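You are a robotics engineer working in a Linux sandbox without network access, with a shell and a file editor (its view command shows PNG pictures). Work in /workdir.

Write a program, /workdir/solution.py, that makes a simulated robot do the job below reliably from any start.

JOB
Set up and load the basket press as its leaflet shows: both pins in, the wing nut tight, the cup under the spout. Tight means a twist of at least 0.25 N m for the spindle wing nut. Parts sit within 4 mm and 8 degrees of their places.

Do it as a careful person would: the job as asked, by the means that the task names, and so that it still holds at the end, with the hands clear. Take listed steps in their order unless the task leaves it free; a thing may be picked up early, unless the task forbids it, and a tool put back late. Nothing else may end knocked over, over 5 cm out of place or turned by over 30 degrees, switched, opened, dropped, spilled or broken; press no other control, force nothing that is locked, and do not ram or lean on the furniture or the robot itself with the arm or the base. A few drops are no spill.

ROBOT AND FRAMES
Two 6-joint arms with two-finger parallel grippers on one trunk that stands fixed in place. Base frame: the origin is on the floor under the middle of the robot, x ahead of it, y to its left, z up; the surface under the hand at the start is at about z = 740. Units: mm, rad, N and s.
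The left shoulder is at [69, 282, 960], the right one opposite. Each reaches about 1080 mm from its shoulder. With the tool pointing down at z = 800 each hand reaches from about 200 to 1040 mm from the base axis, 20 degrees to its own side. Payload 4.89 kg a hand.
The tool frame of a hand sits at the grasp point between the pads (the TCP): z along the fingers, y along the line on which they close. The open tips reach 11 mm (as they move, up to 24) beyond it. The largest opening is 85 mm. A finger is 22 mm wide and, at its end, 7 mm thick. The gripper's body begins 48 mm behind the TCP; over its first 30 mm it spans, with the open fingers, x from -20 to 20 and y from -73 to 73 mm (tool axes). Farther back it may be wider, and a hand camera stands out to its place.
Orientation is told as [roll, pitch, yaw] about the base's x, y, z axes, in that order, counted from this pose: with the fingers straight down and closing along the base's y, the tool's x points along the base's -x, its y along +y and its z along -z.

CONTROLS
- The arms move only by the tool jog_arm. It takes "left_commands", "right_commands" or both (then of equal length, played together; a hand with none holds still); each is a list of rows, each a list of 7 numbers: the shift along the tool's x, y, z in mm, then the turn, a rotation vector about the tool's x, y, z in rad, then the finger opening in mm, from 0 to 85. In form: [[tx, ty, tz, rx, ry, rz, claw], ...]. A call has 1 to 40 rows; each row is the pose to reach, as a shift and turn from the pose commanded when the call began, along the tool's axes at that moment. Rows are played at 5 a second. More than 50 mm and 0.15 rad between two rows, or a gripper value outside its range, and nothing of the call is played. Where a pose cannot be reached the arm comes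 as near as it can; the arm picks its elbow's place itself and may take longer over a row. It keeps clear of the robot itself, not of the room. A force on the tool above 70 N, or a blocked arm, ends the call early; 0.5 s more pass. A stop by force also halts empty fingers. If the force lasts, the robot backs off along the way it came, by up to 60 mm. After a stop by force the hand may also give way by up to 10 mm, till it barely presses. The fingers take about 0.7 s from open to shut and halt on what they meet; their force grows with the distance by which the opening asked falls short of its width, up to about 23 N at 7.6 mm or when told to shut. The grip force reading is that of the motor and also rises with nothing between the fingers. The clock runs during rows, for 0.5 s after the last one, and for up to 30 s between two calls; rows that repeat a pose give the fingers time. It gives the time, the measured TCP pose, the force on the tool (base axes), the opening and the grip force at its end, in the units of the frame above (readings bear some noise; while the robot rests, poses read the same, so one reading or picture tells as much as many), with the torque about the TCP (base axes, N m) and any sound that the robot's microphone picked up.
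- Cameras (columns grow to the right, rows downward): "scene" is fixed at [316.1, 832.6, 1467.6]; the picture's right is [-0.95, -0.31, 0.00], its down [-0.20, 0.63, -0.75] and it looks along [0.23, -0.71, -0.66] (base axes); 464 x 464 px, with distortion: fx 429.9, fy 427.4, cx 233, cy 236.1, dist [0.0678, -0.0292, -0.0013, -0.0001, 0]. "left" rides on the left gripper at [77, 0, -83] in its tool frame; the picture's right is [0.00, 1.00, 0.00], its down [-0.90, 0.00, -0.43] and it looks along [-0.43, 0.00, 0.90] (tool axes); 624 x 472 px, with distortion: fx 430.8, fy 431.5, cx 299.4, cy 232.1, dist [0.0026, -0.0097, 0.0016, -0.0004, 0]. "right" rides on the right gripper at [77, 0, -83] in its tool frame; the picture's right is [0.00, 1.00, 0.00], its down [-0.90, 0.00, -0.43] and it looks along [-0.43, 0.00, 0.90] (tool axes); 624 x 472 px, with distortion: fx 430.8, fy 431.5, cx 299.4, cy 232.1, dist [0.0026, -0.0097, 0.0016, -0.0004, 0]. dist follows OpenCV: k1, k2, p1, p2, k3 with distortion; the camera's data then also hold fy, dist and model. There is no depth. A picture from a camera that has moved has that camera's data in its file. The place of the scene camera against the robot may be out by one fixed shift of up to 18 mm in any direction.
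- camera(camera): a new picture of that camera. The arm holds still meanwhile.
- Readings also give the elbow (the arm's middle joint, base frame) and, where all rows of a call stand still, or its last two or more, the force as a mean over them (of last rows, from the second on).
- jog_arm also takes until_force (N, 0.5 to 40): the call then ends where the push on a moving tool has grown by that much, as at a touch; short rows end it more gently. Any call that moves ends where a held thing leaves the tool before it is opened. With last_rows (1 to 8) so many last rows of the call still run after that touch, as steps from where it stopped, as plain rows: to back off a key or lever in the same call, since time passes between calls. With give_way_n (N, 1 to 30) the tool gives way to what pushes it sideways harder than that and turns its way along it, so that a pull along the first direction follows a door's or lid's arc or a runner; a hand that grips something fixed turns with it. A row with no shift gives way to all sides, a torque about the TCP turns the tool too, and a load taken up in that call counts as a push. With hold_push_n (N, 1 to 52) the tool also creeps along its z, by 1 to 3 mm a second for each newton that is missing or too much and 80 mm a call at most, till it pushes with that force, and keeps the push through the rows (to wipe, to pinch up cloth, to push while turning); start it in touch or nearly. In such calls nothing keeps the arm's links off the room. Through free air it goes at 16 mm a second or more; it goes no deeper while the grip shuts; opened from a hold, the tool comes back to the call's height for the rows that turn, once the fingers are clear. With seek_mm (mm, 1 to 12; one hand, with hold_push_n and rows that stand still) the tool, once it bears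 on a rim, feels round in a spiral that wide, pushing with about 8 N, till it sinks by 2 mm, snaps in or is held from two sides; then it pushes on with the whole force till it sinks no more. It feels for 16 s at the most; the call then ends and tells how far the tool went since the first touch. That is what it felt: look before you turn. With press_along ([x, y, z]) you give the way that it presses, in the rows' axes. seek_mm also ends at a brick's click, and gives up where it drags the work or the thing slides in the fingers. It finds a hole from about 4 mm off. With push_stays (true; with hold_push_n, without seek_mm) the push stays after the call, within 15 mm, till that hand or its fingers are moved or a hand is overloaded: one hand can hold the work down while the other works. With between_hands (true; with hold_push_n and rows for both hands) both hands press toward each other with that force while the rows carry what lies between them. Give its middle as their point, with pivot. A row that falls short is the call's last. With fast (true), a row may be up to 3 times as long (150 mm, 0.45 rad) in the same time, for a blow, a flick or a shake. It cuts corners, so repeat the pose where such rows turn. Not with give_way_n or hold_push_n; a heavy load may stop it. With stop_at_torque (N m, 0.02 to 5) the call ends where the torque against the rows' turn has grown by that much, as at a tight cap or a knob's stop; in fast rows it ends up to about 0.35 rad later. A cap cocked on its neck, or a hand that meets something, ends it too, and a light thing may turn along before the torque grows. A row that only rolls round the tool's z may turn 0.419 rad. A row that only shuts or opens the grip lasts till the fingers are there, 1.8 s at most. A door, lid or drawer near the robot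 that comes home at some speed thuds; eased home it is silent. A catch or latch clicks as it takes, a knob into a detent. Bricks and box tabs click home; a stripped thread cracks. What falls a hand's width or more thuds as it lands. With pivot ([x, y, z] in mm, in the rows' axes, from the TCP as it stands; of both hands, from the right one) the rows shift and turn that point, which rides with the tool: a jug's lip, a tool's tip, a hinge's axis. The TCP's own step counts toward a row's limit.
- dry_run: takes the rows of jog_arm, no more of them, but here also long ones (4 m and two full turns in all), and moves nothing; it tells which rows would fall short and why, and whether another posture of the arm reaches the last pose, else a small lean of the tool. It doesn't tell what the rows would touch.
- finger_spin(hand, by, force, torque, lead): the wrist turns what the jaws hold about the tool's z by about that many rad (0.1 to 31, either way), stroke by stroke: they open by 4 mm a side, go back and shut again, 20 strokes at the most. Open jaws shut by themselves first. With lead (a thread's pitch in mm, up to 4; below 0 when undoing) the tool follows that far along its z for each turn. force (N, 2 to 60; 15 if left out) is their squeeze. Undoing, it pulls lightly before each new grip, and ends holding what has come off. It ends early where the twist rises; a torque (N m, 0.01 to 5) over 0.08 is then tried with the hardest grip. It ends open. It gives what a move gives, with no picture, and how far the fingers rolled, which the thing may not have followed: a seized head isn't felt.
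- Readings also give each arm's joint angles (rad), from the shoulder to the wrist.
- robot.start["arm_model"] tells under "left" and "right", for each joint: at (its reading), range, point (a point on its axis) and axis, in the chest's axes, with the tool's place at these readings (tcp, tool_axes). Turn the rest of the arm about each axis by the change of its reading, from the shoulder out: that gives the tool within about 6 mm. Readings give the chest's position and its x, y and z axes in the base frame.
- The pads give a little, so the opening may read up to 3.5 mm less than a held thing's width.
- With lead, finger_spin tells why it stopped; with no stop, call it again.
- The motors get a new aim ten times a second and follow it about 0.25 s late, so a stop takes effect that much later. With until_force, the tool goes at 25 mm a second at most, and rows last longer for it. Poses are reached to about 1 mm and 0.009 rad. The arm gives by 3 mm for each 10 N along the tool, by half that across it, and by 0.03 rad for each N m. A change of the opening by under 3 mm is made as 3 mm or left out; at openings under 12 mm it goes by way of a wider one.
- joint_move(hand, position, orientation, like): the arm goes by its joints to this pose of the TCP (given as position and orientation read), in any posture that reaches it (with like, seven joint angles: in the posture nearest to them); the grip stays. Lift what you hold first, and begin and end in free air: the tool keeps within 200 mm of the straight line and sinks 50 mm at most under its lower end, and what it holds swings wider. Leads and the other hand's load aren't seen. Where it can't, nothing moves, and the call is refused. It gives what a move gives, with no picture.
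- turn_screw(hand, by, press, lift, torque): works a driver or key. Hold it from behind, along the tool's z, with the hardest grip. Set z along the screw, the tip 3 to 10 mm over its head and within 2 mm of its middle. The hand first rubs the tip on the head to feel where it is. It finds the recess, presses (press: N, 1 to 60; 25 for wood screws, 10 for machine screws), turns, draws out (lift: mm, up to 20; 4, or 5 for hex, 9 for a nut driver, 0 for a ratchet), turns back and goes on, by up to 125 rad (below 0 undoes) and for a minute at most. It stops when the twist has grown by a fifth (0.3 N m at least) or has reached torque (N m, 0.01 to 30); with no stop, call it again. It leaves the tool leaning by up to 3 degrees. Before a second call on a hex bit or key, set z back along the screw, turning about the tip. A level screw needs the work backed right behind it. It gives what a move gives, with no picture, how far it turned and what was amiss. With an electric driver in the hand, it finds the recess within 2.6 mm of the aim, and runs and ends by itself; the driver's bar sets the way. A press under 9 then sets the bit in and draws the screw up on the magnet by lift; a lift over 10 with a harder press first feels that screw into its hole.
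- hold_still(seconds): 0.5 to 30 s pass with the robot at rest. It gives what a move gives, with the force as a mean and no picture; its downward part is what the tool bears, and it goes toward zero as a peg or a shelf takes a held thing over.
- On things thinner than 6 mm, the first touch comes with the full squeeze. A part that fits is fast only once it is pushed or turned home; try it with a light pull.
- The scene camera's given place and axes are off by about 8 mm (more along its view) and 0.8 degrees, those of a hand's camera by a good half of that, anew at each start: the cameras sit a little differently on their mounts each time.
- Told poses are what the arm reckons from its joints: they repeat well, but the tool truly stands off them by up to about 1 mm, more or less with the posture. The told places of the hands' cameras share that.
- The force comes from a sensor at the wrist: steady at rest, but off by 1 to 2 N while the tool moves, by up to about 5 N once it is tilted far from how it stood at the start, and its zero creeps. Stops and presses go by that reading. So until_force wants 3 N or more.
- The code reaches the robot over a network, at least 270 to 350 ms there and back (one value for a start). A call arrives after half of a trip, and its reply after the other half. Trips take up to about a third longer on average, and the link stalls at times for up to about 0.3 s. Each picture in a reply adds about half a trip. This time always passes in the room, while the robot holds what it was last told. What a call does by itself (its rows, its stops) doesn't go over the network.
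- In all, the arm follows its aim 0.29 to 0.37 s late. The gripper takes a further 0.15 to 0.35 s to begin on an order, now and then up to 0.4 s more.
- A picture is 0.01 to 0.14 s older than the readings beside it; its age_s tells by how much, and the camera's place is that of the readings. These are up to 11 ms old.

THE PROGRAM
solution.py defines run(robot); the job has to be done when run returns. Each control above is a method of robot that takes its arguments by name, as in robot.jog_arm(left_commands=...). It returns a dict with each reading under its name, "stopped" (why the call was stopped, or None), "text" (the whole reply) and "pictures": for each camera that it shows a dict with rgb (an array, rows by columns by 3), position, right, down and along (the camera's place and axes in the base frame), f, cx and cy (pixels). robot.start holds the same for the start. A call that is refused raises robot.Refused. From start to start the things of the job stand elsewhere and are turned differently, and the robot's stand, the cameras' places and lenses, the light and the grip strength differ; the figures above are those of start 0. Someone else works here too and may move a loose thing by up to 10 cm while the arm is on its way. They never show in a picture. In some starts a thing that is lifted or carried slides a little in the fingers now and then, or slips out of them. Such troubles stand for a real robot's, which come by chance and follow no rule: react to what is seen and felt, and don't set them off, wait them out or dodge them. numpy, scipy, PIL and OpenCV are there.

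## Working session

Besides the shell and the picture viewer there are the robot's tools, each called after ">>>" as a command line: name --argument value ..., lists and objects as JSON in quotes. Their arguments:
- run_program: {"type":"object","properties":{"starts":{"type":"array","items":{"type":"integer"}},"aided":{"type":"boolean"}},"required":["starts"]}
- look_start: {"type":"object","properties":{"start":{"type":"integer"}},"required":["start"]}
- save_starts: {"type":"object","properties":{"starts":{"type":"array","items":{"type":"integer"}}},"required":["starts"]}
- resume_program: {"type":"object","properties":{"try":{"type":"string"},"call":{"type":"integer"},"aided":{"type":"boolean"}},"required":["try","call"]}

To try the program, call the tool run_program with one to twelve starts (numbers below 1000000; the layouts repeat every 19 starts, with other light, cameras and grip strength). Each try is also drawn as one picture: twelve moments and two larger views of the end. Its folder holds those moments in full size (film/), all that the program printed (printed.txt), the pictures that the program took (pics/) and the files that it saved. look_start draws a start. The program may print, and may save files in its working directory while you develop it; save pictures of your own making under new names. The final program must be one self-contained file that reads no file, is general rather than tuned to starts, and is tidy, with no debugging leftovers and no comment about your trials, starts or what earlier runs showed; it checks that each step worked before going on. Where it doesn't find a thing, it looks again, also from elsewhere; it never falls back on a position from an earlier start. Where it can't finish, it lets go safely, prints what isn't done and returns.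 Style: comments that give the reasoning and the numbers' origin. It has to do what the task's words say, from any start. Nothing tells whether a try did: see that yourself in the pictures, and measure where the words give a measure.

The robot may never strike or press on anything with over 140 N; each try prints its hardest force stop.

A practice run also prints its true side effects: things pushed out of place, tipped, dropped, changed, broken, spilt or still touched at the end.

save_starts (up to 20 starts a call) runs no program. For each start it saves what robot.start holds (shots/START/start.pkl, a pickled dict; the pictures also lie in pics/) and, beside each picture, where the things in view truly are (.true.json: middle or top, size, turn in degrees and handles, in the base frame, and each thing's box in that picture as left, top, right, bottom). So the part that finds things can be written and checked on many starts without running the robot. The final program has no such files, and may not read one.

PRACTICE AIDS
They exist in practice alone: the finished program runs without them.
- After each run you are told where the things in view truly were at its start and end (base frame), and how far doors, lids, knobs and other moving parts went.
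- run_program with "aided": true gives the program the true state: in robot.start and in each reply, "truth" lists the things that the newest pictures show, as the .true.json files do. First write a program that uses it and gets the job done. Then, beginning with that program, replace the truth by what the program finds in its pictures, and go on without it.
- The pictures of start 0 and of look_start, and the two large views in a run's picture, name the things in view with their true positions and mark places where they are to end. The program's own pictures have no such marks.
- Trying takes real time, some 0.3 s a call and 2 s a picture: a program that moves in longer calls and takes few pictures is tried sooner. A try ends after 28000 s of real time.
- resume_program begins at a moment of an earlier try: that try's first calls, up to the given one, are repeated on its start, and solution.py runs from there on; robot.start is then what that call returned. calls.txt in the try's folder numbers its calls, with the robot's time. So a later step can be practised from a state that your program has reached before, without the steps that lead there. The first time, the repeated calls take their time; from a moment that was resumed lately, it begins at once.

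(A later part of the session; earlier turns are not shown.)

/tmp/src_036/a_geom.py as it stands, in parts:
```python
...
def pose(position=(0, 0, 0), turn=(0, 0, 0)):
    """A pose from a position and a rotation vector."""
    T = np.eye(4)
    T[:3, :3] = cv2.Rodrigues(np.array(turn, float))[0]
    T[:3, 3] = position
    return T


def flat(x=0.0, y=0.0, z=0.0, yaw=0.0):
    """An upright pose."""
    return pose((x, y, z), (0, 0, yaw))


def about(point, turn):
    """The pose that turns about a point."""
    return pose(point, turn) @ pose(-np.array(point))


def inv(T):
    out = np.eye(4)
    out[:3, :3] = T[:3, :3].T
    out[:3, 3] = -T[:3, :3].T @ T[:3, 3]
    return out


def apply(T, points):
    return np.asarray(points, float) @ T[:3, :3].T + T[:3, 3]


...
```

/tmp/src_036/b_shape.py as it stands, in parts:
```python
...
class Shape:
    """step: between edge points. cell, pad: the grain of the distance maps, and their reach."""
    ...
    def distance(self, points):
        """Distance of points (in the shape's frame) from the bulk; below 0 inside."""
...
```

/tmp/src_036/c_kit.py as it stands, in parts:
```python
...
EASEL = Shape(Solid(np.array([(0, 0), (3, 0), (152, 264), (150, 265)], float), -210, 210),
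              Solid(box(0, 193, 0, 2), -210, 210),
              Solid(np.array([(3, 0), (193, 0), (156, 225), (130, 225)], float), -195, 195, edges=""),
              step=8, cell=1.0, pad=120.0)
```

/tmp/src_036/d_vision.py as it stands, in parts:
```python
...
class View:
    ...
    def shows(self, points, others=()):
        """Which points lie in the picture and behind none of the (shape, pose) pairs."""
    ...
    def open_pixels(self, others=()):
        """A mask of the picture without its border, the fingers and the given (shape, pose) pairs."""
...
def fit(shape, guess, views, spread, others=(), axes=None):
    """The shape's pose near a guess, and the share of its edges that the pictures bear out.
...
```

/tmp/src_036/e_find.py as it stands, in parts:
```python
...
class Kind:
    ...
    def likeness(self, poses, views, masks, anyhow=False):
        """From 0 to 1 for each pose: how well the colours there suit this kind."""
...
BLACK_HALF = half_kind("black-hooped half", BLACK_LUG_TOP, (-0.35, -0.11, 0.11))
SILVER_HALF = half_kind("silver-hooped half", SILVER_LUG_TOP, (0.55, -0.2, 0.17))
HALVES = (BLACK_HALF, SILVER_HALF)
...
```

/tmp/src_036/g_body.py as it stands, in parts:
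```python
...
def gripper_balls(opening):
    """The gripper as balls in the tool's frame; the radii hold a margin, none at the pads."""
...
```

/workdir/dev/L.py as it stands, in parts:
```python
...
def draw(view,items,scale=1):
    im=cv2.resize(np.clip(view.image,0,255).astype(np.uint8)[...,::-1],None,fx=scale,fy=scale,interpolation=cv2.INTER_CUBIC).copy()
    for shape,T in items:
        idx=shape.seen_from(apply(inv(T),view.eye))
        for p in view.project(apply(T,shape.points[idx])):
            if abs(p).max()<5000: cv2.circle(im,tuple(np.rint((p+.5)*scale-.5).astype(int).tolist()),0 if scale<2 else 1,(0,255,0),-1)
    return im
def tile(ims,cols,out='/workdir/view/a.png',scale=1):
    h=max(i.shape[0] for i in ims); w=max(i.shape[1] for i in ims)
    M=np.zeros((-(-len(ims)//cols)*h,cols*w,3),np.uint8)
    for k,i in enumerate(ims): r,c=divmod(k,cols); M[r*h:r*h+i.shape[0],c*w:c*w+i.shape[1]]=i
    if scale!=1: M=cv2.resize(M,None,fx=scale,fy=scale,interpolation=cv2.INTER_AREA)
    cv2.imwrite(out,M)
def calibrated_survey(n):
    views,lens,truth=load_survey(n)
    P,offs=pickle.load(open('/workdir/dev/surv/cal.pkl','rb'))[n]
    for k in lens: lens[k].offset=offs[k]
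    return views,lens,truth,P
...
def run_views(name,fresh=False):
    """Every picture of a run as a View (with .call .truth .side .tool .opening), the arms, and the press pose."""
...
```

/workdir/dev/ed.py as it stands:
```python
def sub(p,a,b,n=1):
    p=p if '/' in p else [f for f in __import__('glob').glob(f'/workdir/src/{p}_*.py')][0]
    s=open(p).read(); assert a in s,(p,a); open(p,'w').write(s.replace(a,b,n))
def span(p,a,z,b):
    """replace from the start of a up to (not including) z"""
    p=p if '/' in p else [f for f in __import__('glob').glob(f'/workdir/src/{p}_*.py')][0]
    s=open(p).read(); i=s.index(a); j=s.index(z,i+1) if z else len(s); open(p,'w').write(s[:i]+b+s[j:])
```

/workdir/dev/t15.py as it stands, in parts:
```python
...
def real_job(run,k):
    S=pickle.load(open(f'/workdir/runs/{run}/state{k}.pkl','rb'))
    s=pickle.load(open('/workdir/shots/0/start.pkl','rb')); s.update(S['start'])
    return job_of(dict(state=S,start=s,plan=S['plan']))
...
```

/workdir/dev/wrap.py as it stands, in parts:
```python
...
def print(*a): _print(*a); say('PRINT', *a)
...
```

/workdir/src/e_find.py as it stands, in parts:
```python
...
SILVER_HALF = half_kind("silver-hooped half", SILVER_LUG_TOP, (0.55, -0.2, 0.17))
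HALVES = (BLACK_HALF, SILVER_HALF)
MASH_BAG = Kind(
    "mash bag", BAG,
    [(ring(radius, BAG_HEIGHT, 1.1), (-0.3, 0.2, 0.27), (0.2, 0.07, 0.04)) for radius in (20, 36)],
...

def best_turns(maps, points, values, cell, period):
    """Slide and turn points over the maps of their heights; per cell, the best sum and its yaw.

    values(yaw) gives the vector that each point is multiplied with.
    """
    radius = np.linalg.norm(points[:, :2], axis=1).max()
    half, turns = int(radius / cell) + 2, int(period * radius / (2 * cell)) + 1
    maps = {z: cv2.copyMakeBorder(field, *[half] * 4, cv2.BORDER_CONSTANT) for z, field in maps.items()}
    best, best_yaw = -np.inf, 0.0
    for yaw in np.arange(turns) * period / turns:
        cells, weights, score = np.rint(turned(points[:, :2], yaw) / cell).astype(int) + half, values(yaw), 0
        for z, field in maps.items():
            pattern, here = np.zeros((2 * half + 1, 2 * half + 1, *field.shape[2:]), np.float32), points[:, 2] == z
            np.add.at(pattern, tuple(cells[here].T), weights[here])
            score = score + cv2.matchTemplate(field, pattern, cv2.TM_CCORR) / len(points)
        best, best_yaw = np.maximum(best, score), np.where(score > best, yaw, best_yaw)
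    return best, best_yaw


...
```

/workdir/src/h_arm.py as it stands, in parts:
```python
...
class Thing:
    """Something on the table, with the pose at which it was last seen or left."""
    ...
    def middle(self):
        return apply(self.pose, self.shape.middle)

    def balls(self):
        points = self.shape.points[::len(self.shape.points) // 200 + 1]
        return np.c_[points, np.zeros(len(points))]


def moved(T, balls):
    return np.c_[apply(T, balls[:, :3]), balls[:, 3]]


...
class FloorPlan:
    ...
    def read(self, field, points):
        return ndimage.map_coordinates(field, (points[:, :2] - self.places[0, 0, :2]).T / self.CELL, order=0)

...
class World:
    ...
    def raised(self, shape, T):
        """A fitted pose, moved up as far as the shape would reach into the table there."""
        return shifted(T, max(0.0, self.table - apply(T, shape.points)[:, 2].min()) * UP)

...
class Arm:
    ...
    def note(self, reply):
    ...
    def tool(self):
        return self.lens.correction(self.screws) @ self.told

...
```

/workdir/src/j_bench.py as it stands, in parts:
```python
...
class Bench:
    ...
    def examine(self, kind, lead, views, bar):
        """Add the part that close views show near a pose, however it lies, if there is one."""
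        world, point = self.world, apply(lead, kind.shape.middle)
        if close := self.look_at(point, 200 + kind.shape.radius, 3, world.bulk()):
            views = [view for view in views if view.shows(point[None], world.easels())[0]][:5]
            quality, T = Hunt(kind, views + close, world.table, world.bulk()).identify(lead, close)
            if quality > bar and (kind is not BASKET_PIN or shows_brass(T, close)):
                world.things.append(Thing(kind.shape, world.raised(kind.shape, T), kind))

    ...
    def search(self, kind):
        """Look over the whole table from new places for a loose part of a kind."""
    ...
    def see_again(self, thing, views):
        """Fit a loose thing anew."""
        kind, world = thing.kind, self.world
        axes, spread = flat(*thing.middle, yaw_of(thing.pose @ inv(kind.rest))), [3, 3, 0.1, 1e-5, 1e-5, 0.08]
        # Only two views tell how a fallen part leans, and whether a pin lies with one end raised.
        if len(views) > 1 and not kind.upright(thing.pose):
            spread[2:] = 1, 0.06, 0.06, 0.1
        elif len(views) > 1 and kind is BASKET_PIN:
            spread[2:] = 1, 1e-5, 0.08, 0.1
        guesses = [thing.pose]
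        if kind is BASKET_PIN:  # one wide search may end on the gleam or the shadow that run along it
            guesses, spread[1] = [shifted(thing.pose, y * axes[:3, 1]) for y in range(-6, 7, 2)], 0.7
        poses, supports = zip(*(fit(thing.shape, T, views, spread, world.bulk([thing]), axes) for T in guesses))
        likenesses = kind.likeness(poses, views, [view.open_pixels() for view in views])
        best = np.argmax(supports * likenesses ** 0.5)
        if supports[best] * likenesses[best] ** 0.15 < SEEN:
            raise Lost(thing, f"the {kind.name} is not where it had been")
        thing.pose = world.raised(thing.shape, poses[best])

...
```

```bash
cd /workdir; grep -v "\] fit\|\] find\|\] climb\|see_again" runs/036_start203/trace.txt | cut -c1-200 | sed -n 1,40p; echo; grep -v "\] fit\|\] find\|\] climb\|see_again" runs/036_start208/trace.txt | cut -c1-200 | sed -n 1,30p; cat /tmp/s2.py
```

```text
[26 52s] calibrate 12 sup 0.81 [685.46 110.18 740.02] [ 0. 0. -0.06] [(([-2.83, -5.36, 8.75]), ([ 0.11, -0.51, -0.13, 0.2 , -0.37, 0.12])), (([-2.69, 2.96, 7.38]), ([-0.72, 0.29, -0.03, 0.22, 0.93, 0.
[50 144s] calibrate 22 sup 0.78 [685.19 110.36 740.17] [ 0. 0. -0.01] [(([-3.24, -5.94, 9.22]), ([-0.11, -1.51, 0.33, 0.06, -0.1 , 0.1 ])), (([-3.25, 2.93, 7.42]), ([-0.41, 1.45, -1.56, -0.48, 1.09, 0
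[50 144s] survey [(([918., 163., 873.]), -3), (([ 621., -510., 873.]), 180), (([956., 786., 872.]), -90)] (69.3s)
[51 176s] ===== 0 black-hooped half real 458s
[51 176s] choose black-hooped half: bring at [752. 342. 776.] left w7.5 cost 1.09 lean 36 G [56.3 7.9 83.47] [ 106.65 -106.65 34.65] (2.1s)
[59 199s] see_hold [751.35 341.97 866.79] slide [ 0.13 -1.2 -0.2 ] [-0.96 -0.12 -1.6 ] (0.1s)
[59 199s] take opening 9.0 squeeze 27.4 force [-0.1 0.8 -2.4] (0.8s)
[61 203s] jog_arm left 4 {} [773.7 234. 972.7] F [ 0.1 1.3 -1.1] T [-0.23 0.01 -0.01] op 13.7 0.0 heard: thud
[62 204s] INJECTED black-hooped half 2 [753. 318. 877.]
[62 204s] PRINT black-hooped half: the black-hooped half was dropped on purpose
[81 267s] identify black-hooped half q 0.46 [806.5 306.29 788.51] tilt 129 (15.7s)
[81 267s] examine black-hooped half [808.32 307.08 789.68] missing 0 last [817.69 310.68 831.14] [157.73 -2.9 -74.78] (17.7s)
[81 267s] review [752.54 317.93 877.28] (24.0s)
[81 267s] choose black-hooped half: pass_over at [807. 306. 789.] left w7.5 cost 0.19 lean 8 G [ 5.85 57.3 -3. ] [ 69.69 -11.04 147.75] (3.3s)
[90 306s] see_hold [805.98 307.24 879.18] slide [ 0.17 0.03 -0.55] [-0.7 0.3 0.6] (0.2s)
[90 306s] take opening 7.0 squeeze 28.0 force [ 0.9 -0.2 -1.2] (0.5s)
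[92 311s] see_hold [ 500.79 110.64 1037.36] slide [-0.26 -0.55 -0.92] [-0.94 0.33 0.64] (0.2s)
[103 343s] see_hold [ 330.52 -120.3 855.62] slide [ 1.19 -0.58 0.78] [-0.22 0.11 -0.91] (0.1s)
[105 350s] jog_arm right 8 {'until_force': 4} [ 360.3 -121.3 815.8] F [-0.3 -0.2 1. ] T [ 0.06 -0.06 0.02] op 8.2 27.2 stopped in row 8 (right hand): the force on the tool changed by as muc
[105 350s] touch_down -1.01 force [-0.3 -0.2 1. ] (0.0s)
[107 353s] put_aside (0.4s)
[107 353s] choose black-hooped half: bring at [ 330. -120. 776.] right w7.5 cost 1.15 lean 36 G [55.99 9.88 83.47] [ -87.21 -120.03 -28.33] (2.6s)
[114 368s] see_hold [ 328.71 -119.21 866.87] slide [ 0.27 0.05 -0.09] [-0.17 -0.22 2.45] (0.1s)
[114 368s] take opening 7.4 squeeze 27.9 force [-1.1 -0.2 -1.1] (0.3s)
[116 374s] see_hold [711.77 109.28 988.2 ] slide [ 0.16 0.25 -0.15] [ 0.05 -0.11 2.48] (0.1s)
[118 382s] jog_arm right 28 {'until_force': 6} [741.1 120.3 916.1] F [-1.4 0.2 -0.6] T [ 0.08 -0.14 -0.2 ] op 7.4 27.6 stopped in row 27 (right hand): the force on the tool changed by as mu
[121 386s] see_hold [709.98 110.4 989.22] slide [ 0.17 0.17 -0.17] [ 0.19 -0.26 2.77] (0.2s)
[123 394s] jog_arm right 28 {'until_force': 6} [739.6 120.8 916.2] F [-1.6 -0.1 0. ] T [ 0.05 -0.06 -0.19] op 7.4 27.9 stopped in row 27 (right hand): the force on the tool changed by as mu
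[126 397s] see_hold [711.93 110.22 988.71] slide [ 0.13 0.18 -0.21] [ 0.45 -0.34 2.81] (0.1s)
[128 405s] jog_arm right 28 {'until_force': 6} [740.9 121.5 916.6] F [-1.3 0.5 -0.6] T [-0.02 -0.1 -0.18] op 7.4 27.6 stopped in row 27 (right hand): the force on the tool changed by as mu
[130 409s] PRINT black-hooped half: the black-hooped half does not go into its place
[132 414s] see_hold [ 331.66 -119.84 855.02] slide [ 0.16 0.41 -0.2 ] [ 0.31 -0.4 2.87] (0.2s)
[134 421s] jog_arm right 8 {'until_force': 4} [ 359. -109.6 823.5] F [-0.8 0.3 -0.1] T [ 0.01 -0.08 -0.15] op 7.4 27.7 stopped in row 8 (right hand): the force on the tool changed by as muc
[134 421s] touch_down -0.14 force [-0.8 0.3 -0.1] (0.0s)
[136 425s] put_aside (0.3s)
[149 475s] review [658.14 110.37 838.32] (2.1s)
[149 475s] choose black-hooped half: bring at [ 330. -120. 776.] left w7.5 cost 1.09 lean 36 G [56.3 -7.9 83.47] [-106.65 -106.65 -34.65] (2.4s)
[156 493s] see_hold [ 329.9 -119.18 865.99] slide [-0.15 0.85 -0.08] [-0.03 -1.08 2.18] (0.1s)
[156 493s] take opening 8.6 squeeze 27.6 force [ 0.5 -1.4 -0.3] (0.5s)
[158 499s] see_hold [712.49 109.36 988.74] slide [-0.13 0.79 0.16] [ 0.82 -0.34 2.74] (0.2s)

[26 56s] calibrate 12 sup 0.84 [635.97 -40.29 740.01] [0. 0. 0.03] [(([ 1.59, 3.74, -0.16]), ([-0.69, -0.54, -0.32, 0.19, 0.79, -0.05])), (([-1.45, 2.4 , 3.7 ]), ([ 0.53, 0.68, 0.63, -0.44, -0.47, -0.
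[52 156s] calibrate 22 sup 0.82 [635.73 -39.64 740.17] [0. 0. 0.11] [(([2.06, 3.29, 0.03]), ([-1.59, -1.02, 0.5 , -0.69, 0.07, -0.04])), (([-2.54, 3.58, 4.33]), ([ 0.84, 0.99, -0.26, -0.09, -1.34, -0.
[59 218s] identify pin q 0.52 [735.97 -81.84 749.11] tilt 96 (1.9s)
[59 218s] examine pin [736.73 -81.65 747.07] missing 0 last [741.44 -77. 748.34] [-34.6 91.42 31.12] ERR [-0. 0.2 -0.9] TRUE [736.0, -82.0, 750.0] yaw 131.0 tilt 97 (3.1s)
[59 218s] survey [(([879., -64., 873.]), 2), (([ 572., -660., 873.]), -180), (([875., 750., 873.]), 0)] (83.3s)
[60 222s] ===== 0 black-hooped half real 553s
[60 222s] choose black-hooped half: bring at [710. 190. 776.] left w7.5 cost 1.15 lean 36 G [ 51.1 -24.91 83.47] [-124.46 -90.43 -40.44] (2.9s)
[68 248s] PRINT black-hooped half: the black-hooped half is not between the pads
[86 309s] identify black-hooped half q 0.55 [754.29 228.13 775.97] tilt 0 (14.2s)
[86 309s] examine black-hooped half [752.82 227.88 777.6 ] missing 0 last [780.36 227.65 740.17] [ -0. -0. 178.95] (15.7s)
[86 309s] review [710.57 190.28 775.95] (23.1s)
[86 309s] choose black-hooped half: bring at [754. 228. 776.] right w7.5 cost 1.09 lean 36 G [56.3 7.9 83.47] [ 106.65 -106.65 34.65] (2.1s)
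[94 351s] see_hold [756.25 228.63 866.41] slide [0.27 0.29 0.1 ] [-1.04 -0.25 -1.83] (0.1s)
[94 351s] take opening 8.4 squeeze 23.8 force [ 1.1 -2.6 -0.5] (0.5s)
[96 360s] see_hold [662.58 -38.89 989.51] slide [ 0.22 -1.58 0.02] [-0.91 -0.44 -2.23] (0.1s)
[99 368s] see_hold [661.66 -40.19 849.97] slide [ 0.07 -2.13 -0.02] [-1.39 -0.2 -2.3 ] (0.1s)
[101 373s] jog_arm right 7 {'until_force': 4} [690.1 -32.3 890.4] F [-1.7 0.7 1.5] T [-0.01 -0.28 0.17] op 8.4 23.8 stopped in row 7 (right hand): the force on the tool changed by as muc
[101 373s] touch_down 0.63 force [-1.7 0.7 1.5] (0.0s)
[101 373s] seat black-hooped half True (0.0s)
[105 379s] measure black-hooped half [-1.29 0.02 0.05] [-0.01 0.05 0.06] err 1.3mm 0.1deg (0.4s)
[105 379s] sits black-hooped half True (0.4s)
[106 381s] ===== 1 silver-hooped half real 823s
[106 381s] choose silver-hooped half: bring at [590. 135. 776.] left w7.5 cost 1.15 lean 36 G [55.99 9.88 83.47] [ -87.21 -120.03 -28.33] (3.3s)
[114 409s] see_hold [588.48 135.01 866.85] slide [-0.06 0.27 -0.18] [ 0.7 -0.38 0.58] (0.2s)
[114 409s] take opening 7.3 squeeze 23.9 force [-0.3 0.1 -1.9] (0.5s)
[116 417s] see_hold [604.61 -36.96 986.1 ] slide [-1.12 0.17 2.85] [ 1.63 -4.16 -1.03] (0.1s)
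[119 426s] see_hold [606.08 -39.23 849.38] slide [-1.05 0.02 2.92] [ 1.7 -4.01 -1.02] (0.1s)
[123 433s] jog_arm left 5 {'until_force': 4} [579.6 -49.3 891.3] F [0.2 0.9 2.2] T [ 0.06 -0.02 0.02] op 6.8 24.3 stopped in row 5 (left hand): the force on the tool changed by as much
[123 433s] touch_down -0.44 force [0.2 0.9 2.2] (0.0s)
[123 433s] seat silver-hooped half True (0.0s)
import pickle,sys,numpy as np
np.set_printoptions(precision=1,suppress=True,linewidth=170)
def show(run,rngs):
    s,L=pickle.load(open(f'/workdir/runs/{run}/log.pkl','rb'))
    for a,b in rngs:
        for i in range(a-1,b):
            n,k,rep=L[i]
            if n=='camera': continue
            side='left' if k.get('left_commands') else 'right'
            rows=k.get(side+'_commands') or [[0]*7]
            print(i+1,n,side,len(rows),'ask',round(rows[-1][6],1),np.array(rep[side+'_position']),np.array(rep[side+'_orientation']).round(2),'op',rep[side+'_opening'],'gf',rep[side+'_grasp_force'],'F',np.array(rep[side+'_force']),rep['stopped'] and rep['stopped'][:60])
        print()
if __name__=='__main__':
    show('036_start204',[(157,161),(183,187),(210,214),(232,235)])
    show('036_start210',[(344,348),(365,369),(394,398),(414,418),(441,444)])
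```

```bash
cd /workdir; cat > /tmp/v3.py <<'E'
_s=open("/workdir/dev/t15.py").read(); exec(_s[:_s.rindex("if __na"+"me__")])
job=real_job('036_start203',0); w=job.world
s,L=pickle.load(open('/workdir/runs/036_start203/log.pkl','rb'))
arm=job.arms[1]
for c in (117,118,119,123,128):
    n,k,rep=L[c-1]
    if n!='jog_arm': continue
    arm.note(rep); print(c,arm.tool[:3,3],arm.tool[:3,2],arm.tool[:3,0],arm.joints,rep['right_force'],rep['right_wrist_torque'],rep['text'][:300].replace('\n',' '))
    wrist,links=arm.kinematics.balls(arm.joints); hand=moved(arm.tool,gripper_balls(8))
    for nm,b in (('hand',hand),('wrist',wrist),('links',links)):
        for t in w.things:
            d=t.shape.distance(apply(inv(t.pose),b[:,:3]))-b[:,3]
            if d.min()<30 and t.kind is not BLACK_HALF: print('   ',nm,t.kind.name if t.kind else 'E' if t.shape is EASEL else 'P',d.min().round(1),b[d.argmin()],apply(inv(arm.tool),b[d.argmin(),:3]))
E
python /tmp/v3.py
```

```text
Traceback (most recent call last):
  File "/tmp/v3.py", line 8, in <module>
    arm.note(rep); print(c,arm.tool[:3,3],arm.tool[:3,2],arm.tool[:3,0],arm.joints,rep['right_force'],rep['right_wrist_torque'],rep['text'][:300].replace('\n',' '))
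                                                                                                                                ~~~^^^^^^^^
KeyError: 'text'
```

```bash
cd /workdir; sed -i "s/,rep\['text'\]\[:300\].replace('\\\\n',' ')/,rep['stopped']/" /tmp/v3.py; python /tmp/v3.py
```

```text
117 [ 741.5   120.33 1036.77] [-0.19  0.56 -0.81] [-0.3   0.75  0.59] [0.35 0.89 0.68 1.58 0.94 1.56] [-0.7, -0.5, -0.8] [0.09, -0.06, -0.16] None
118 [741.68 119.93 915.45] [-0.19  0.56 -0.81] [-0.29  0.75  0.59] [0.35 0.94 0.9  1.85 0.94 1.56] [-1.4, 0.2, -0.6] [0.08, -0.14, -0.2] stopped in row 27 (right hand): the force on the tool changed by as much as was asked; the commanded pose now lies on the row's line, as far along as the tool got
    hand P 17.7 [716.79 102.19 937.74   8.5 ] [  7.   -29.   -23.26]
119 [740.68 120.03 917.35] [-0.19  0.56 -0.81] [-0.29  0.75  0.59] [0.35 0.93 0.9  1.85 0.94 1.56] [-1.3, 0.7, -1.2] [0.0, -0.1, -0.18] None
    hand P 17.3 [715.74 102.31 939.6    8.5 ] [  7.   -29.   -23.26]
123 [740.19 120.43 915.55] [-0.18  0.56 -0.81] [-0.29  0.75  0.59] [0.35 0.93 0.92 1.88 0.94 1.57] [-1.6, -0.1, 0.0] [0.05, -0.06, -0.19] stopped in row 27 (right hand): the force on the tool changed by as much as was asked; the commanded pose now lies on the row's line, as far along as the tool got
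    hand P 15.7 [714.98 102.74 937.52   8.5 ] [  7.   -29.   -23.26]
128 [741.49 121.13 915.95] [-0.18  0.56 -0.81] [-0.3   0.75  0.59] [0.35 0.93 0.91 1.87 0.94 1.56] [-1.3, 0.5, -0.6] [-0.02, -0.1, -0.18] stopped in row 27 (right hand): the force on the tool changed by as much as was asked; the commanded pose now lies on the row's line, as far along as the tool got
    hand P 17.0 [716.39 103.21 937.86   8.5 ] [  7.   -29.   -23.26]
```

```bash
cd /workdir; grep -v "\] fit\|\] find\|\] climb\|see_again" runs/036_start203/trace.txt | cut -c1-220 | sed -n 41,70p; grep "black-hooped half [0-9]*v" runs/036_start203/trace.txt | cut -c1-120 | head -40
```

```text
[160 508s] jog_arm left 28 {'until_force': 6} [739.8 102.3 908.8] F [ 0.2 -1.2 -0.5] T [0.13 0.03 0.03] op 8.6 27.3 stopped in row 28 (left hand): the force on the tool changed by as muc
[163 511s] see_hold [708.12 108.63 995.82] slide [ 2.75 2.46 -2.1 ] [ 5.11 -4.38 6.28] (0.2s)
[164 513s] PRINT black-hooped half: the black-hooped half cannot be set down as it is held
[166 519s] see_hold [ 327.71 -117.31 855.65] slide [-0.59 3.01 0.09] [ 6.87 -0.27 7.38] (0.2s)
[168 526s] jog_arm left 9 {'until_force': 4} [ 357.5 -127.8 823.1] F [ 0.5 -1. 1.6] T [0.08 0.11 0.06] op 8.6 28.1 stopped in row 9 (left hand): the force on the tool changed by as much
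[168 526s] touch_down 0.39 force [ 0.5 -1. 1.6] (0.0s)
[170 529s] put_aside (0.4s)
[170 529s] choose black-hooped half: bring at [ 330. -120. 776.] left w7.5 cost 1.15 lean 36 G [55.99 -9.88 83.47] [ 87.21 -120.03 28.33] (2.8s)
[177 549s] see_hold [ 330.42 -119.77 866.39] slide [ 0.15 -0.56 0.46] [-0.43 -0.35 -0.46] (0.1s)
[177 549s] take opening 7.0 squeeze 27.8 force [ 0. 0.7 -2.4] (0.4s)
[179 554s] jog_arm left 4 {} [ 582.4 -58.1 1075.6] F [ 0.2 0.3 -0.9] T [-0.08 0.03 -0.03] op 13.3 0.0 heard: thud
[180 555s] INJECTED black-hooped half 7 [477. -93. 955.]
[180 555s] PRINT black-hooped half: the black-hooped half was dropped on purpose
[199 626s] identify black-hooped half q 0.44 [561.38 -93.04 780.16] tilt 100 (15.2s)
[199 626s] examine black-hooped half [561.07 -93.09 780.45] missing 0 last [593.09 -95.28 811. ] [-131.94 36.15 115.62] (17.0s)
[199 626s] review [477.43 -93.04 955.41] (22.0s)
[199 626s] choose black-hooped half: move_over at [561. -93. 780.] left w7.5 cost 1.66 lean 48 G [-4. 60.5 73.72] [ 20.13 127.12 -9.73] (11.3s)
[209 680s] see_hold [562.29 -91.56 872.26] slide [-0.49 0.26 0.1 ] [ 1.79 -0.21 1.96] (0.2s)
[209 680s] take opening 6.6 squeeze 27.7 force [-0.4 0. -0.3] (0.8s)
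[211 689s] see_hold [ 329.38 -120.12 854.62] slide [0.33 1.22 0.75] [ 2.37 -0.55 2.4 ] (0.2s)
[213 696s] jog_arm left 9 {'until_force': 4} [299.9 -60. 814.3] F [-0.5 0. 1.2] T [0.11 0.13 0.01] op 6.6 27.8 stopped in row 9 (left hand): the force on the tool changed by as much
[213 696s] touch_down 0.40 force [-0.5 0. 1.2] (0.0s)
[215 700s] choose black-hooped half: bring at [ 330. -120. 776.] left w7.5 cost 0.59 lean 36 G [56.3 3.54 77.47] [ 106.65 -106.65 34.65] (3.1s)
[222 718s] see_hold [ 329.03 -119.79 866.2 ] slide [ 0.18 -1.03 0.76] [ 0.41 -0.04 -2.82] (0.2s)
[222 718s] take opening 9.4 squeeze 27.7 force [ 0.3 1. -1.6] (0.5s)
[224 724s] see_hold [709.91 111.04 988.45] slide [ 0.38 -1.19 0.93] [ 0.07 -0.15 -2.92] (0.1s)
[227 733s] see_hold [712.24 110.37 849.35] slide [ 0.39 -1.33 0.93] [ 0.2 -0.14 -2.81] (0.1s)
[229 737s] jog_arm left 7 {'until_force': 4} [741.1 115. 883.2] F [-0.4 1.2 0.7] T [-0.09 -0.06 0.06] op 9.4 27.6 stopped in row 7 (left hand): the force on the tool changed by as much
[229 737s] touch_down 0.59 force [-0.4 1.2 0.7] (0.0s)
[229 737s] seat black-hooped half True (0.0s)
[54 190s] fit black-hooped half 1v sup 0.64 moved [ 0.07 -0.03 -0.01] [ 0. -0. 0.02]
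[59 199s] fit black-hooped half 1v sup 0.62 moved [-0.35 -0.33 1. ] [0.1 1.89 0.55]
[59 199s] fit black-hooped half 1v sup 0.64 moved [-0.39 -0.32 1.09] [0.09 2.09 0.57]
[74 241s] climb black-hooped half 5v 13175 spots score 0.37 [808.32 307.08 789.68] (3.8s)
[81 267s] climb black-hooped half 7v 26786 spots score 0.40 [805.98 306.27 788.62] (3.1s)
[85 296s] fit black-hooped half 2v sup 0.68 moved [-0.04 0.08 0.25] [-0.09 -0.12 0.02]
[90 306s] fit black-hooped half 1v sup 0.71 moved [0.21 0.89 0.52] [ 0.3 0.19 -0.35]
[90 306s] fit black-hooped half 1v sup 0.71 moved [0.12 0.8 0.69] [ 0.27 0.11 -0.44]
[92 311s] fit black-hooped half 1v sup 0.68 moved [ 0.65 0.12 -0.46] [-0.07 0.02 -0.24]
[92 311s] fit black-hooped half 1v sup 0.69 moved [ 0.73 0.15 -0.43] [-0.08 0.01 -0.22]
[95 318s] fit black-hooped half 2v sup 0.64 moved [0.56 0.31 0.51] [-0.24 -0.31 0.13]
[103 343s] fit black-hooped half 1v sup 0.49 moved [-0.43 1.05 -0.94] [ 0.26 -0.14 0.39]
[103 343s] fit black-hooped half 1v sup 0.51 moved [-0.4 1.19 -0.03] [ 0.08 -0.2 0.34]
[109 359s] fit black-hooped half 1v sup 0.59 moved [ 0.5 -0.19 -0.01] [-0. -0. -0.24]
[114 368s] fit black-hooped half 1v sup 0.55 moved [-0.99 1.08 0.65] [-0.51 1. -1.82]
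[114 368s] fit black-hooped half 1v sup 0.56 moved [-1.14 0.86 1.08] [-0.83 0.93 -2.09]
[116 374s] fit black-hooped half 1v sup 0.56 moved [ 0.06 -0.07 0.09] [0.05 0.22 0.11]
[116 374s] fit black-hooped half 1v sup 0.56 moved [-0.26 0.26 -0.64] [0.41 0.63 0.09]
[121 386s] fit black-hooped half 1v sup 0.56 moved [-0.29 -0.14 0.18] [-0.23 0.22 -0.16]
[121 386s] fit black-hooped half 1v sup 0.56 moved [-0.43 0.12 -0.42] [ 0.14 0.71 -0.04]
[126 397s] fit black-hooped half 1v sup 0.57 moved [-0.11 -0.25 0.14] [-0.15 0.19 0.12]
[126 397s] fit black-hooped half 1v sup 0.57 moved [-0.19 -0. -0.21] [0.22 0.52 0.27]
[132 414s] fit black-hooped half 1v sup 0.56 moved [ 0.26 0.15 -0.02] [-0.03 -0.09 -0.13]
[132 414s] fit black-hooped half 1v sup 0.56 moved [ 0.14 0.41 -0.5 ] [ 0.38 0.27 -0.01]
[151 484s] fit black-hooped half 1v sup 0.56 moved [-0.41 0.77 -0.01] [-0. 0. -0.05]
[156 493s] fit black-hooped half 1v sup 0.54 moved [0.34 0.33 0.69] [-0.94 1.22 -1.61]
[156 493s] fit black-hooped half 1v sup 0.60 moved [-0.09 0.57 1.16] [-0.42 1.87 -1.83]
[158 499s] fit black-hooped half 1v sup 0.65 moved [-0.91 0.73 0.47] [0.73 1.03 0.07]
[158 499s] fit black-hooped half 1v sup 0.65 moved [-0.99 0.78 0.76] [0.99 1.23 0.05]
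[163 511s] fit black-hooped half 1v sup 0.31 moved [0.39 0.77 0.23] [1.55 0.46 0.01]
[163 511s] fit black-hooped half 1v sup 0.42 moved [-2.86 -2.07 6.26] [-4.14 5.47 -0.4 ]
[166 519s] fit black-hooped half 1v sup 0.40 moved [0.05 0.12 0.17] [0.76 0.31 0.19]
[166 519s] fit black-hooped half 1v sup 0.57 moved [-0.73 1.92 -1.89] [4.05 2.12 0.46]
[172 539s] fit black-hooped half 1v sup 0.63 moved [ 0.15 -0.31 -0.02] [-0. -0. -0.08]
[177 549s] fit black-hooped half 1v sup 0.62 moved [0.02 0.01 0.31] [0.46 0.34 0.3 ]
[177 549s] fit black-hooped half 1v sup 0.62 moved [0.01 0.03 0.73] [0.46 0.44 0.31]
[192 596s] climb black-hooped half 5v 20219 spots score 0.40 [561.07 -93.09 780.45] (2.1s)
[199 626s] climb black-hooped half 7v 30079 spots score 0.41 [560.92 -92.62 780.07] (3.2s)
[204 670s] fit black-hooped half 2v sup 0.72 moved [ 0.24 -0.12 -0.29] [0.23 0.16 0.07]
[209 680s] fit black-hooped half 1v sup 0.75 moved [0.95 1.71 2.31] [ 2.57 -0.56 -0.13]
```

```bash
cd /workdir; cat > /tmp/v4.py <<'E'
exec(open('/workdir/dev/L.py').read())
V,arms,P,s=run_views('036_start203')
by={v.call:v for v in V}; print([c for c in by if 70<c<175])
K=BLACK_HALF; S=K.shape
flip=about(S.middle,np.pi*X)
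LUG=Shape(*S.solids[-2:])
def rate(T,vs,spread=(1.5,1.5,1.5,.03,.03,.03)):
    U,sup=fit(S,T,vs,spread); m=[v.open_pixels() for v in vs]
    W,ls=fit(LUG,U,vs,(.5,.5,.5,.005,.005,.005),[(Shape(*S.solids[:-2]),U)])
    return U,round(sup,3),round(K.likeness([U],vs,m,anyhow=True)[0],3),round(K.likeness([U],vs,m)[0],3),round(ls,3)
ims=[]
T=pose([817.69,310.68,831.14],np.radians([157.73,-2.9,-74.78]))
for calls in ([c for c in by if 75<=c<=81],[c for c in by if 82<=c<=85]):
    vs=[by[c] for c in calls]
    for G in (T,T@flip):
        r=rate(G,vs); print(calls,r[1:]); ims.append(draw(vs[-1],[(S,r[0])]))
for c in (109,151,172):
    vs=[by[c]]
    T=max((fit(S,flat(330,-120,740.2,y)@flat(*-S.middle[:2]),vs,(3,3,.01,1e-5,1e-5,.08)) for y in np.arange(36)*np.pi/18),key=lambda p:p[1])[0]
    for G in (T,T@flip):
        r=rate(G,vs); print(c,r[1:]); ims.append(draw(vs[-1],[(S,r[0])]))
tile(ims[:8],4,scale=.7)
E
python /tmp/v4.py
```

```text
[71, 74, 76, 78, 81, 83, 85, 90, 92, 94, 95, 103, 109, 114, 116, 121, 126, 132, 139, 142, 144, 146, 149, 151, 156, 158, 163, 166, 172]
[76, 78, 81] (0.708, np.float64(0.43), np.float64(0.43), 0.032)
[76, 78, 81] (0.733, np.float64(0.328), np.float64(0.328), 0.664)
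[83, 85] (0.686, np.float64(0.42), np.float64(0.42), 0.03)
[83, 85] (0.703, np.float64(0.308), np.float64(0.308), 0.633)
109 (0.588, np.float64(0.345), np.float64(0.252), 0.096)
109 (0.578, np.float64(0.374), np.float64(0.374), 0.69)
151 (0.554, np.float64(0.397), np.float64(0.377), 0.017)
151 (0.556, np.float64(0.465), np.float64(0.465), 0.687)
172 (0.625, np.float64(0.418), np.float64(0.301), 0.135)
172 (0.599, np.float64(0.437), np.float64(0.437), 0.654)
```

View /workdir/view/a.png

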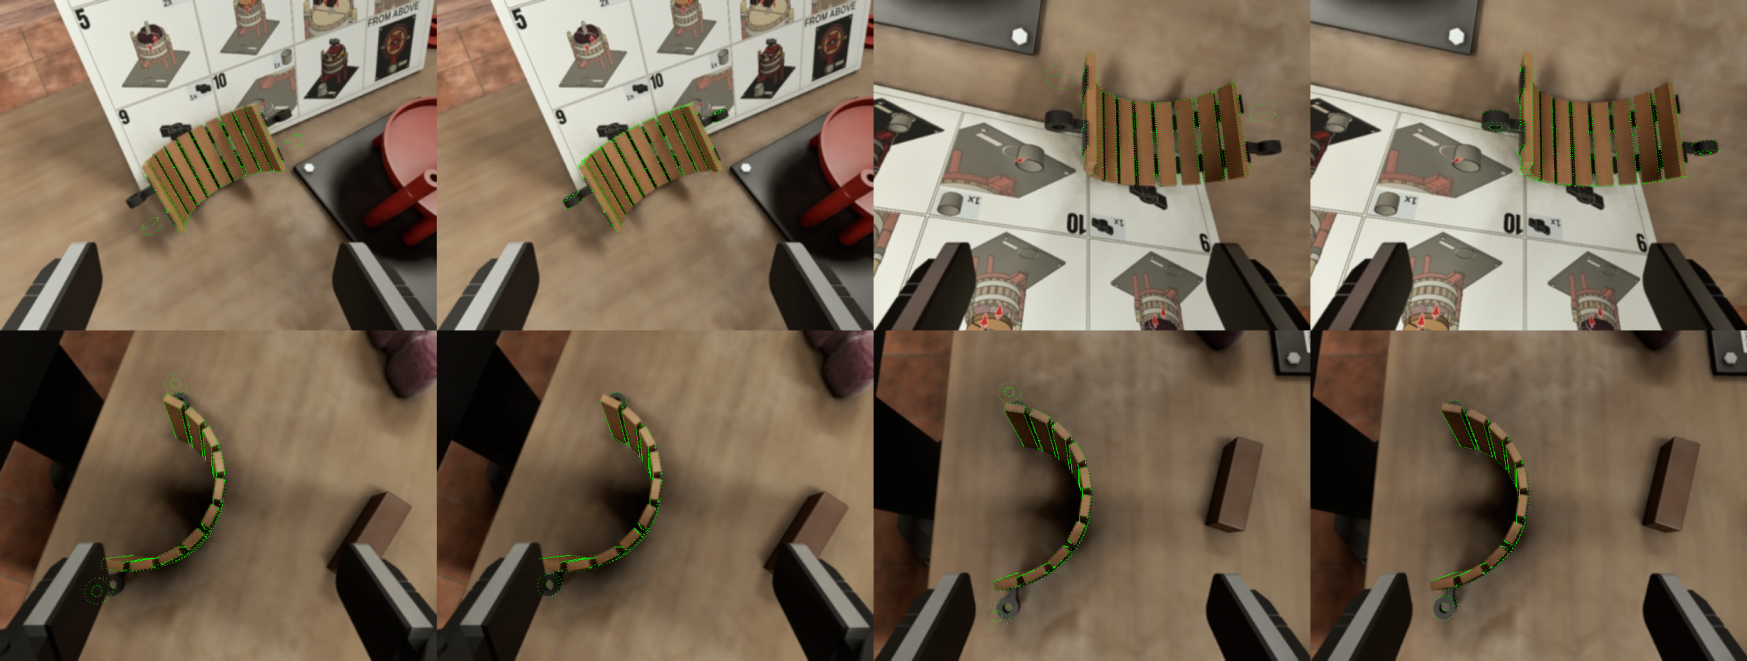

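```bash
cd /workdir; cat > /tmp/e3.py <<'E'
exec(open('/workdir/dev/ed.py').read())
sub('e','''def best_turns(''','''def right_way_up(kind, T, views):
    """The pose T, or for a half the one turned over: but for its lugs it looks the same both ways."""
    if kind not in HALVES:
        return T
    over = T @ about(kind.shape.middle, np.pi * X)
    as_is, turned_over = (fit(LUGS[kind], U, views, (1, 1, 1, 0.01, 0.01, 0.01), [(kind.shape, U)])[1] for U in (T, over))
    return over if turned_over > as_is + 0.2 else T


def best_turns(''')
sub('e','''HALVES = (BLACK_HALF, SILVER_HALF)
''','''HALVES = (BLACK_HALF, SILVER_HALF)
LUGS = {kind: Shape(*kind.shape.solids[-2:]) for kind in HALVES}
''')
sub('j','thing.pose = world.raised(thing.shape, poses[best])','thing.pose = world.raised(thing.shape, right_way_up(kind, poses[best], views))')
sub('j','''                world.things.append(Thing(kind.shape, world.raised(kind.shape, T), kind))''','''                world.things.append(Thing(kind.shape, world.raised(kind.shape, right_way_up(kind, T, close)), kind))''')
E
python /tmp/e3.py; cat > /tmp/v5.py <<'E'
_s=open("/workdir/dev/t15.py").read(); exec(_s[:_s.rindex("if __na"+"me__")])
import re
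for run in sys.argv[1:]:
    V,arms,P,s=run_views(run); by={v.call:v for v in V}; out=[]
    job=real_job(run,0); tr=open(f'/workdir/runs/{run}/trace.txt').read()
    for K in HALVES:
        t=next((t for t in job.world.things if t.kind is K),None)
        m=re.search(r'\[(\d+) \d+s\] fit '+K.name+r' (\d)v',tr)
        if not t or not m: continue
        c=int(m[1]); 
        for vs in ([v for v in V if v.call<=c][-int(m[2]):], [v for v in V[:12] if v.shows(t.middle[None])[0]][:5]):
            T,sup=fit(K.shape,t.pose,vs,(3,3,.1,1e-5,1e-5,.08)); over=T@about(K.shape.middle,np.pi*X)
            out.append([round(sup,2)]+[round(fit(LUGS[K],U,vs,(1,1,1,.01,.01,.01),[(K.shape,U)])[1],2) for U in (T,over)])
    print(run,out,flush=True)
E
R=$(ls runs/*/cal.pkl | sed 's/runs\///; s/\/cal.pkl//' | grep -E "^(035|036|033)"); python /tmp/v5.py $R
```

```text
033_start102 [[0.7, 0.75, 0.24], [0.67, 0.7, 0.21], [0.84, 0.9, 0.15], [0.66, 0.85, 0.2]]
033_start103 [[0.76, 0.89, 0.22], [0.74, 0.76, 0.26], [0.7, 0.83, 0.13], [0.76, 0.89, 0.13]]
033_start104 [[0.61, 0.82, 0.13], [0.62, 0.59, 0.17], [0.75, 0.84, 0.08], [0.7, 0.86, 0.25]]
033_start107 [[0.75, 0.81, 0.22], [0.73, 0.78, 0.16], [0.81, 0.89, 0.19], [0.75, 0.88, 0.09]]
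033_start109 [[0.81, 0.83, 0.16], [0.76, 0.83, 0.37], [0.8, 0.89, 0.15], [0.79, 0.89, 0.14]]
035_start111 [[0.52, 0.66, 0.12], [0.57, 0.58, 0.23], [0.66, 0.81, 0.08], [0.61, 0.76, 0.14]]
035_start112 [[0.67, 0.77, 0.21], [0.65, 0.72, 0.19], [0.73, 0.84, 0.22], [0.68, 0.87, 0.16]]
035_start113 [[0.71, 0.78, 0.2], [0.66, 0.75, 0.26], [0.78, 0.85, 0.13], [0.67, 0.81, 0.22]]
035_start114 [[0.71, 0.8, 0.2], [0.61, 0.68, 0.25], [0.73, 0.76, 0.16], [0.64, 0.81, 0.3]]
035_start115 [[0.69, 0.76, 0.2], [0.6, 0.71, 0.22], [0.77, 0.89, 0.17], [0.71, 0.86, 0.21]]
035_start116 [[0.75, 0.87, 0.13], [0.75, 0.83, 0.31], [0.8, 0.84, 0.12], [0.77, 0.87, 0.15]]
035_start117 [[0.8, 0.78, 0.32], [0.74, 0.8, 0.22], [0.82, 0.82, 0.21], [0.77, 0.89, 0.14]]
035_start118 [[0.68, 0.71, 0.14], [0.66, 0.72, 0.19], [0.8, 0.9, 0.11], [0.66, 0.84, 0.17]]
035_start119 [[0.72, 0.83, 0.23], [0.75, 0.81, 0.21], [0.82, 0.85, 0.15], [0.74, 0.86, 0.2]]
035_start120 [[0.66, 0.82, 0.18], [0.65, 0.72, 0.19], [0.76, 0.87, 0.07], [0.68, 0.74, 0.15]]
035_start121 [[0.79, 0.81, 0.21], [0.78, 0.82, 0.22], [0.79, 0.85, 0.19], [0.75, 0.89, 0.25]]
035_start122 [[0.66, 0.87, 0.17], [0.67, 0.73, 0.28], [0.79, 0.91, 0.1], [0.7, 0.86, 0.18]]
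036_start113 [[0.72, 0.79, 0.29], [0.66, 0.75, 0.25], [0.78, 0.87, 0.13], [0.67, 0.82, 0.23]]
036_start200 [[0.73, 0.87, 0.2], [0.75, 0.81, 0.22], [0.72, 0.8, 0.14], [0.77, 0.85, 0.19]]
036_start201 [[0.77, 0.81, 0.17], [0.76, 0.81, 0.18], [0.73, 0.89, 0.09], [0.78, 0.92, 0.13]]
036_start202 [[0.72, 0.81, 0.2], [0.68, 0.71, 0.14], [0.65, 0.83, 0.15], [0.67, 0.83, 0.07]]
036_start203 [[0.64, 0.74, 0.15], [0.68, 0.72, 0.28], [0.68, 0.83, 0.12], [0.72, 0.83, 0.13]]
036_start204 [[0.77, 0.8, 0.2], [0.74, 0.77, 0.33], [0.72, 0.85, 0.11], [0.76, 0.86, 0.12]]
036_start205 [[0.67, 0.81, 0.18], [0.68, 0.72, 0.22], [0.81, 0.88, 0.17], [0.71, 0.86, 0.14]]
036_start206 [[0.65, 0.74, 0.14], [0.63, 0.65, 0.28], [0.67, 0.83, 0.1], [0.67, 0.8, 0.12]]
036_start207 [[0.82, 0.88, 0.26], [0.77, 0.82, 0.24], [0.85, 0.88, 0.16], [0.74, 0.86, 0.2]]
036_start208 [[0.72, 0.81, 0.21], [0.72, 0.8, 0.23], [0.7, 0.82, 0.22], [0.75, 0.87, 0.21]]
036_start209 [[0.76, 0.87, 0.22], [0.66, 0.75, 0.29], [0.64, 0.77, 0.19], [0.71, 0.87, 0.21]]
036_start210 [[0.69, 0.78, 0.17], [0.65, 0.72, 0.21], [0.81, 0.91, 0.07], [0.73, 0.87, 0.24]]
```

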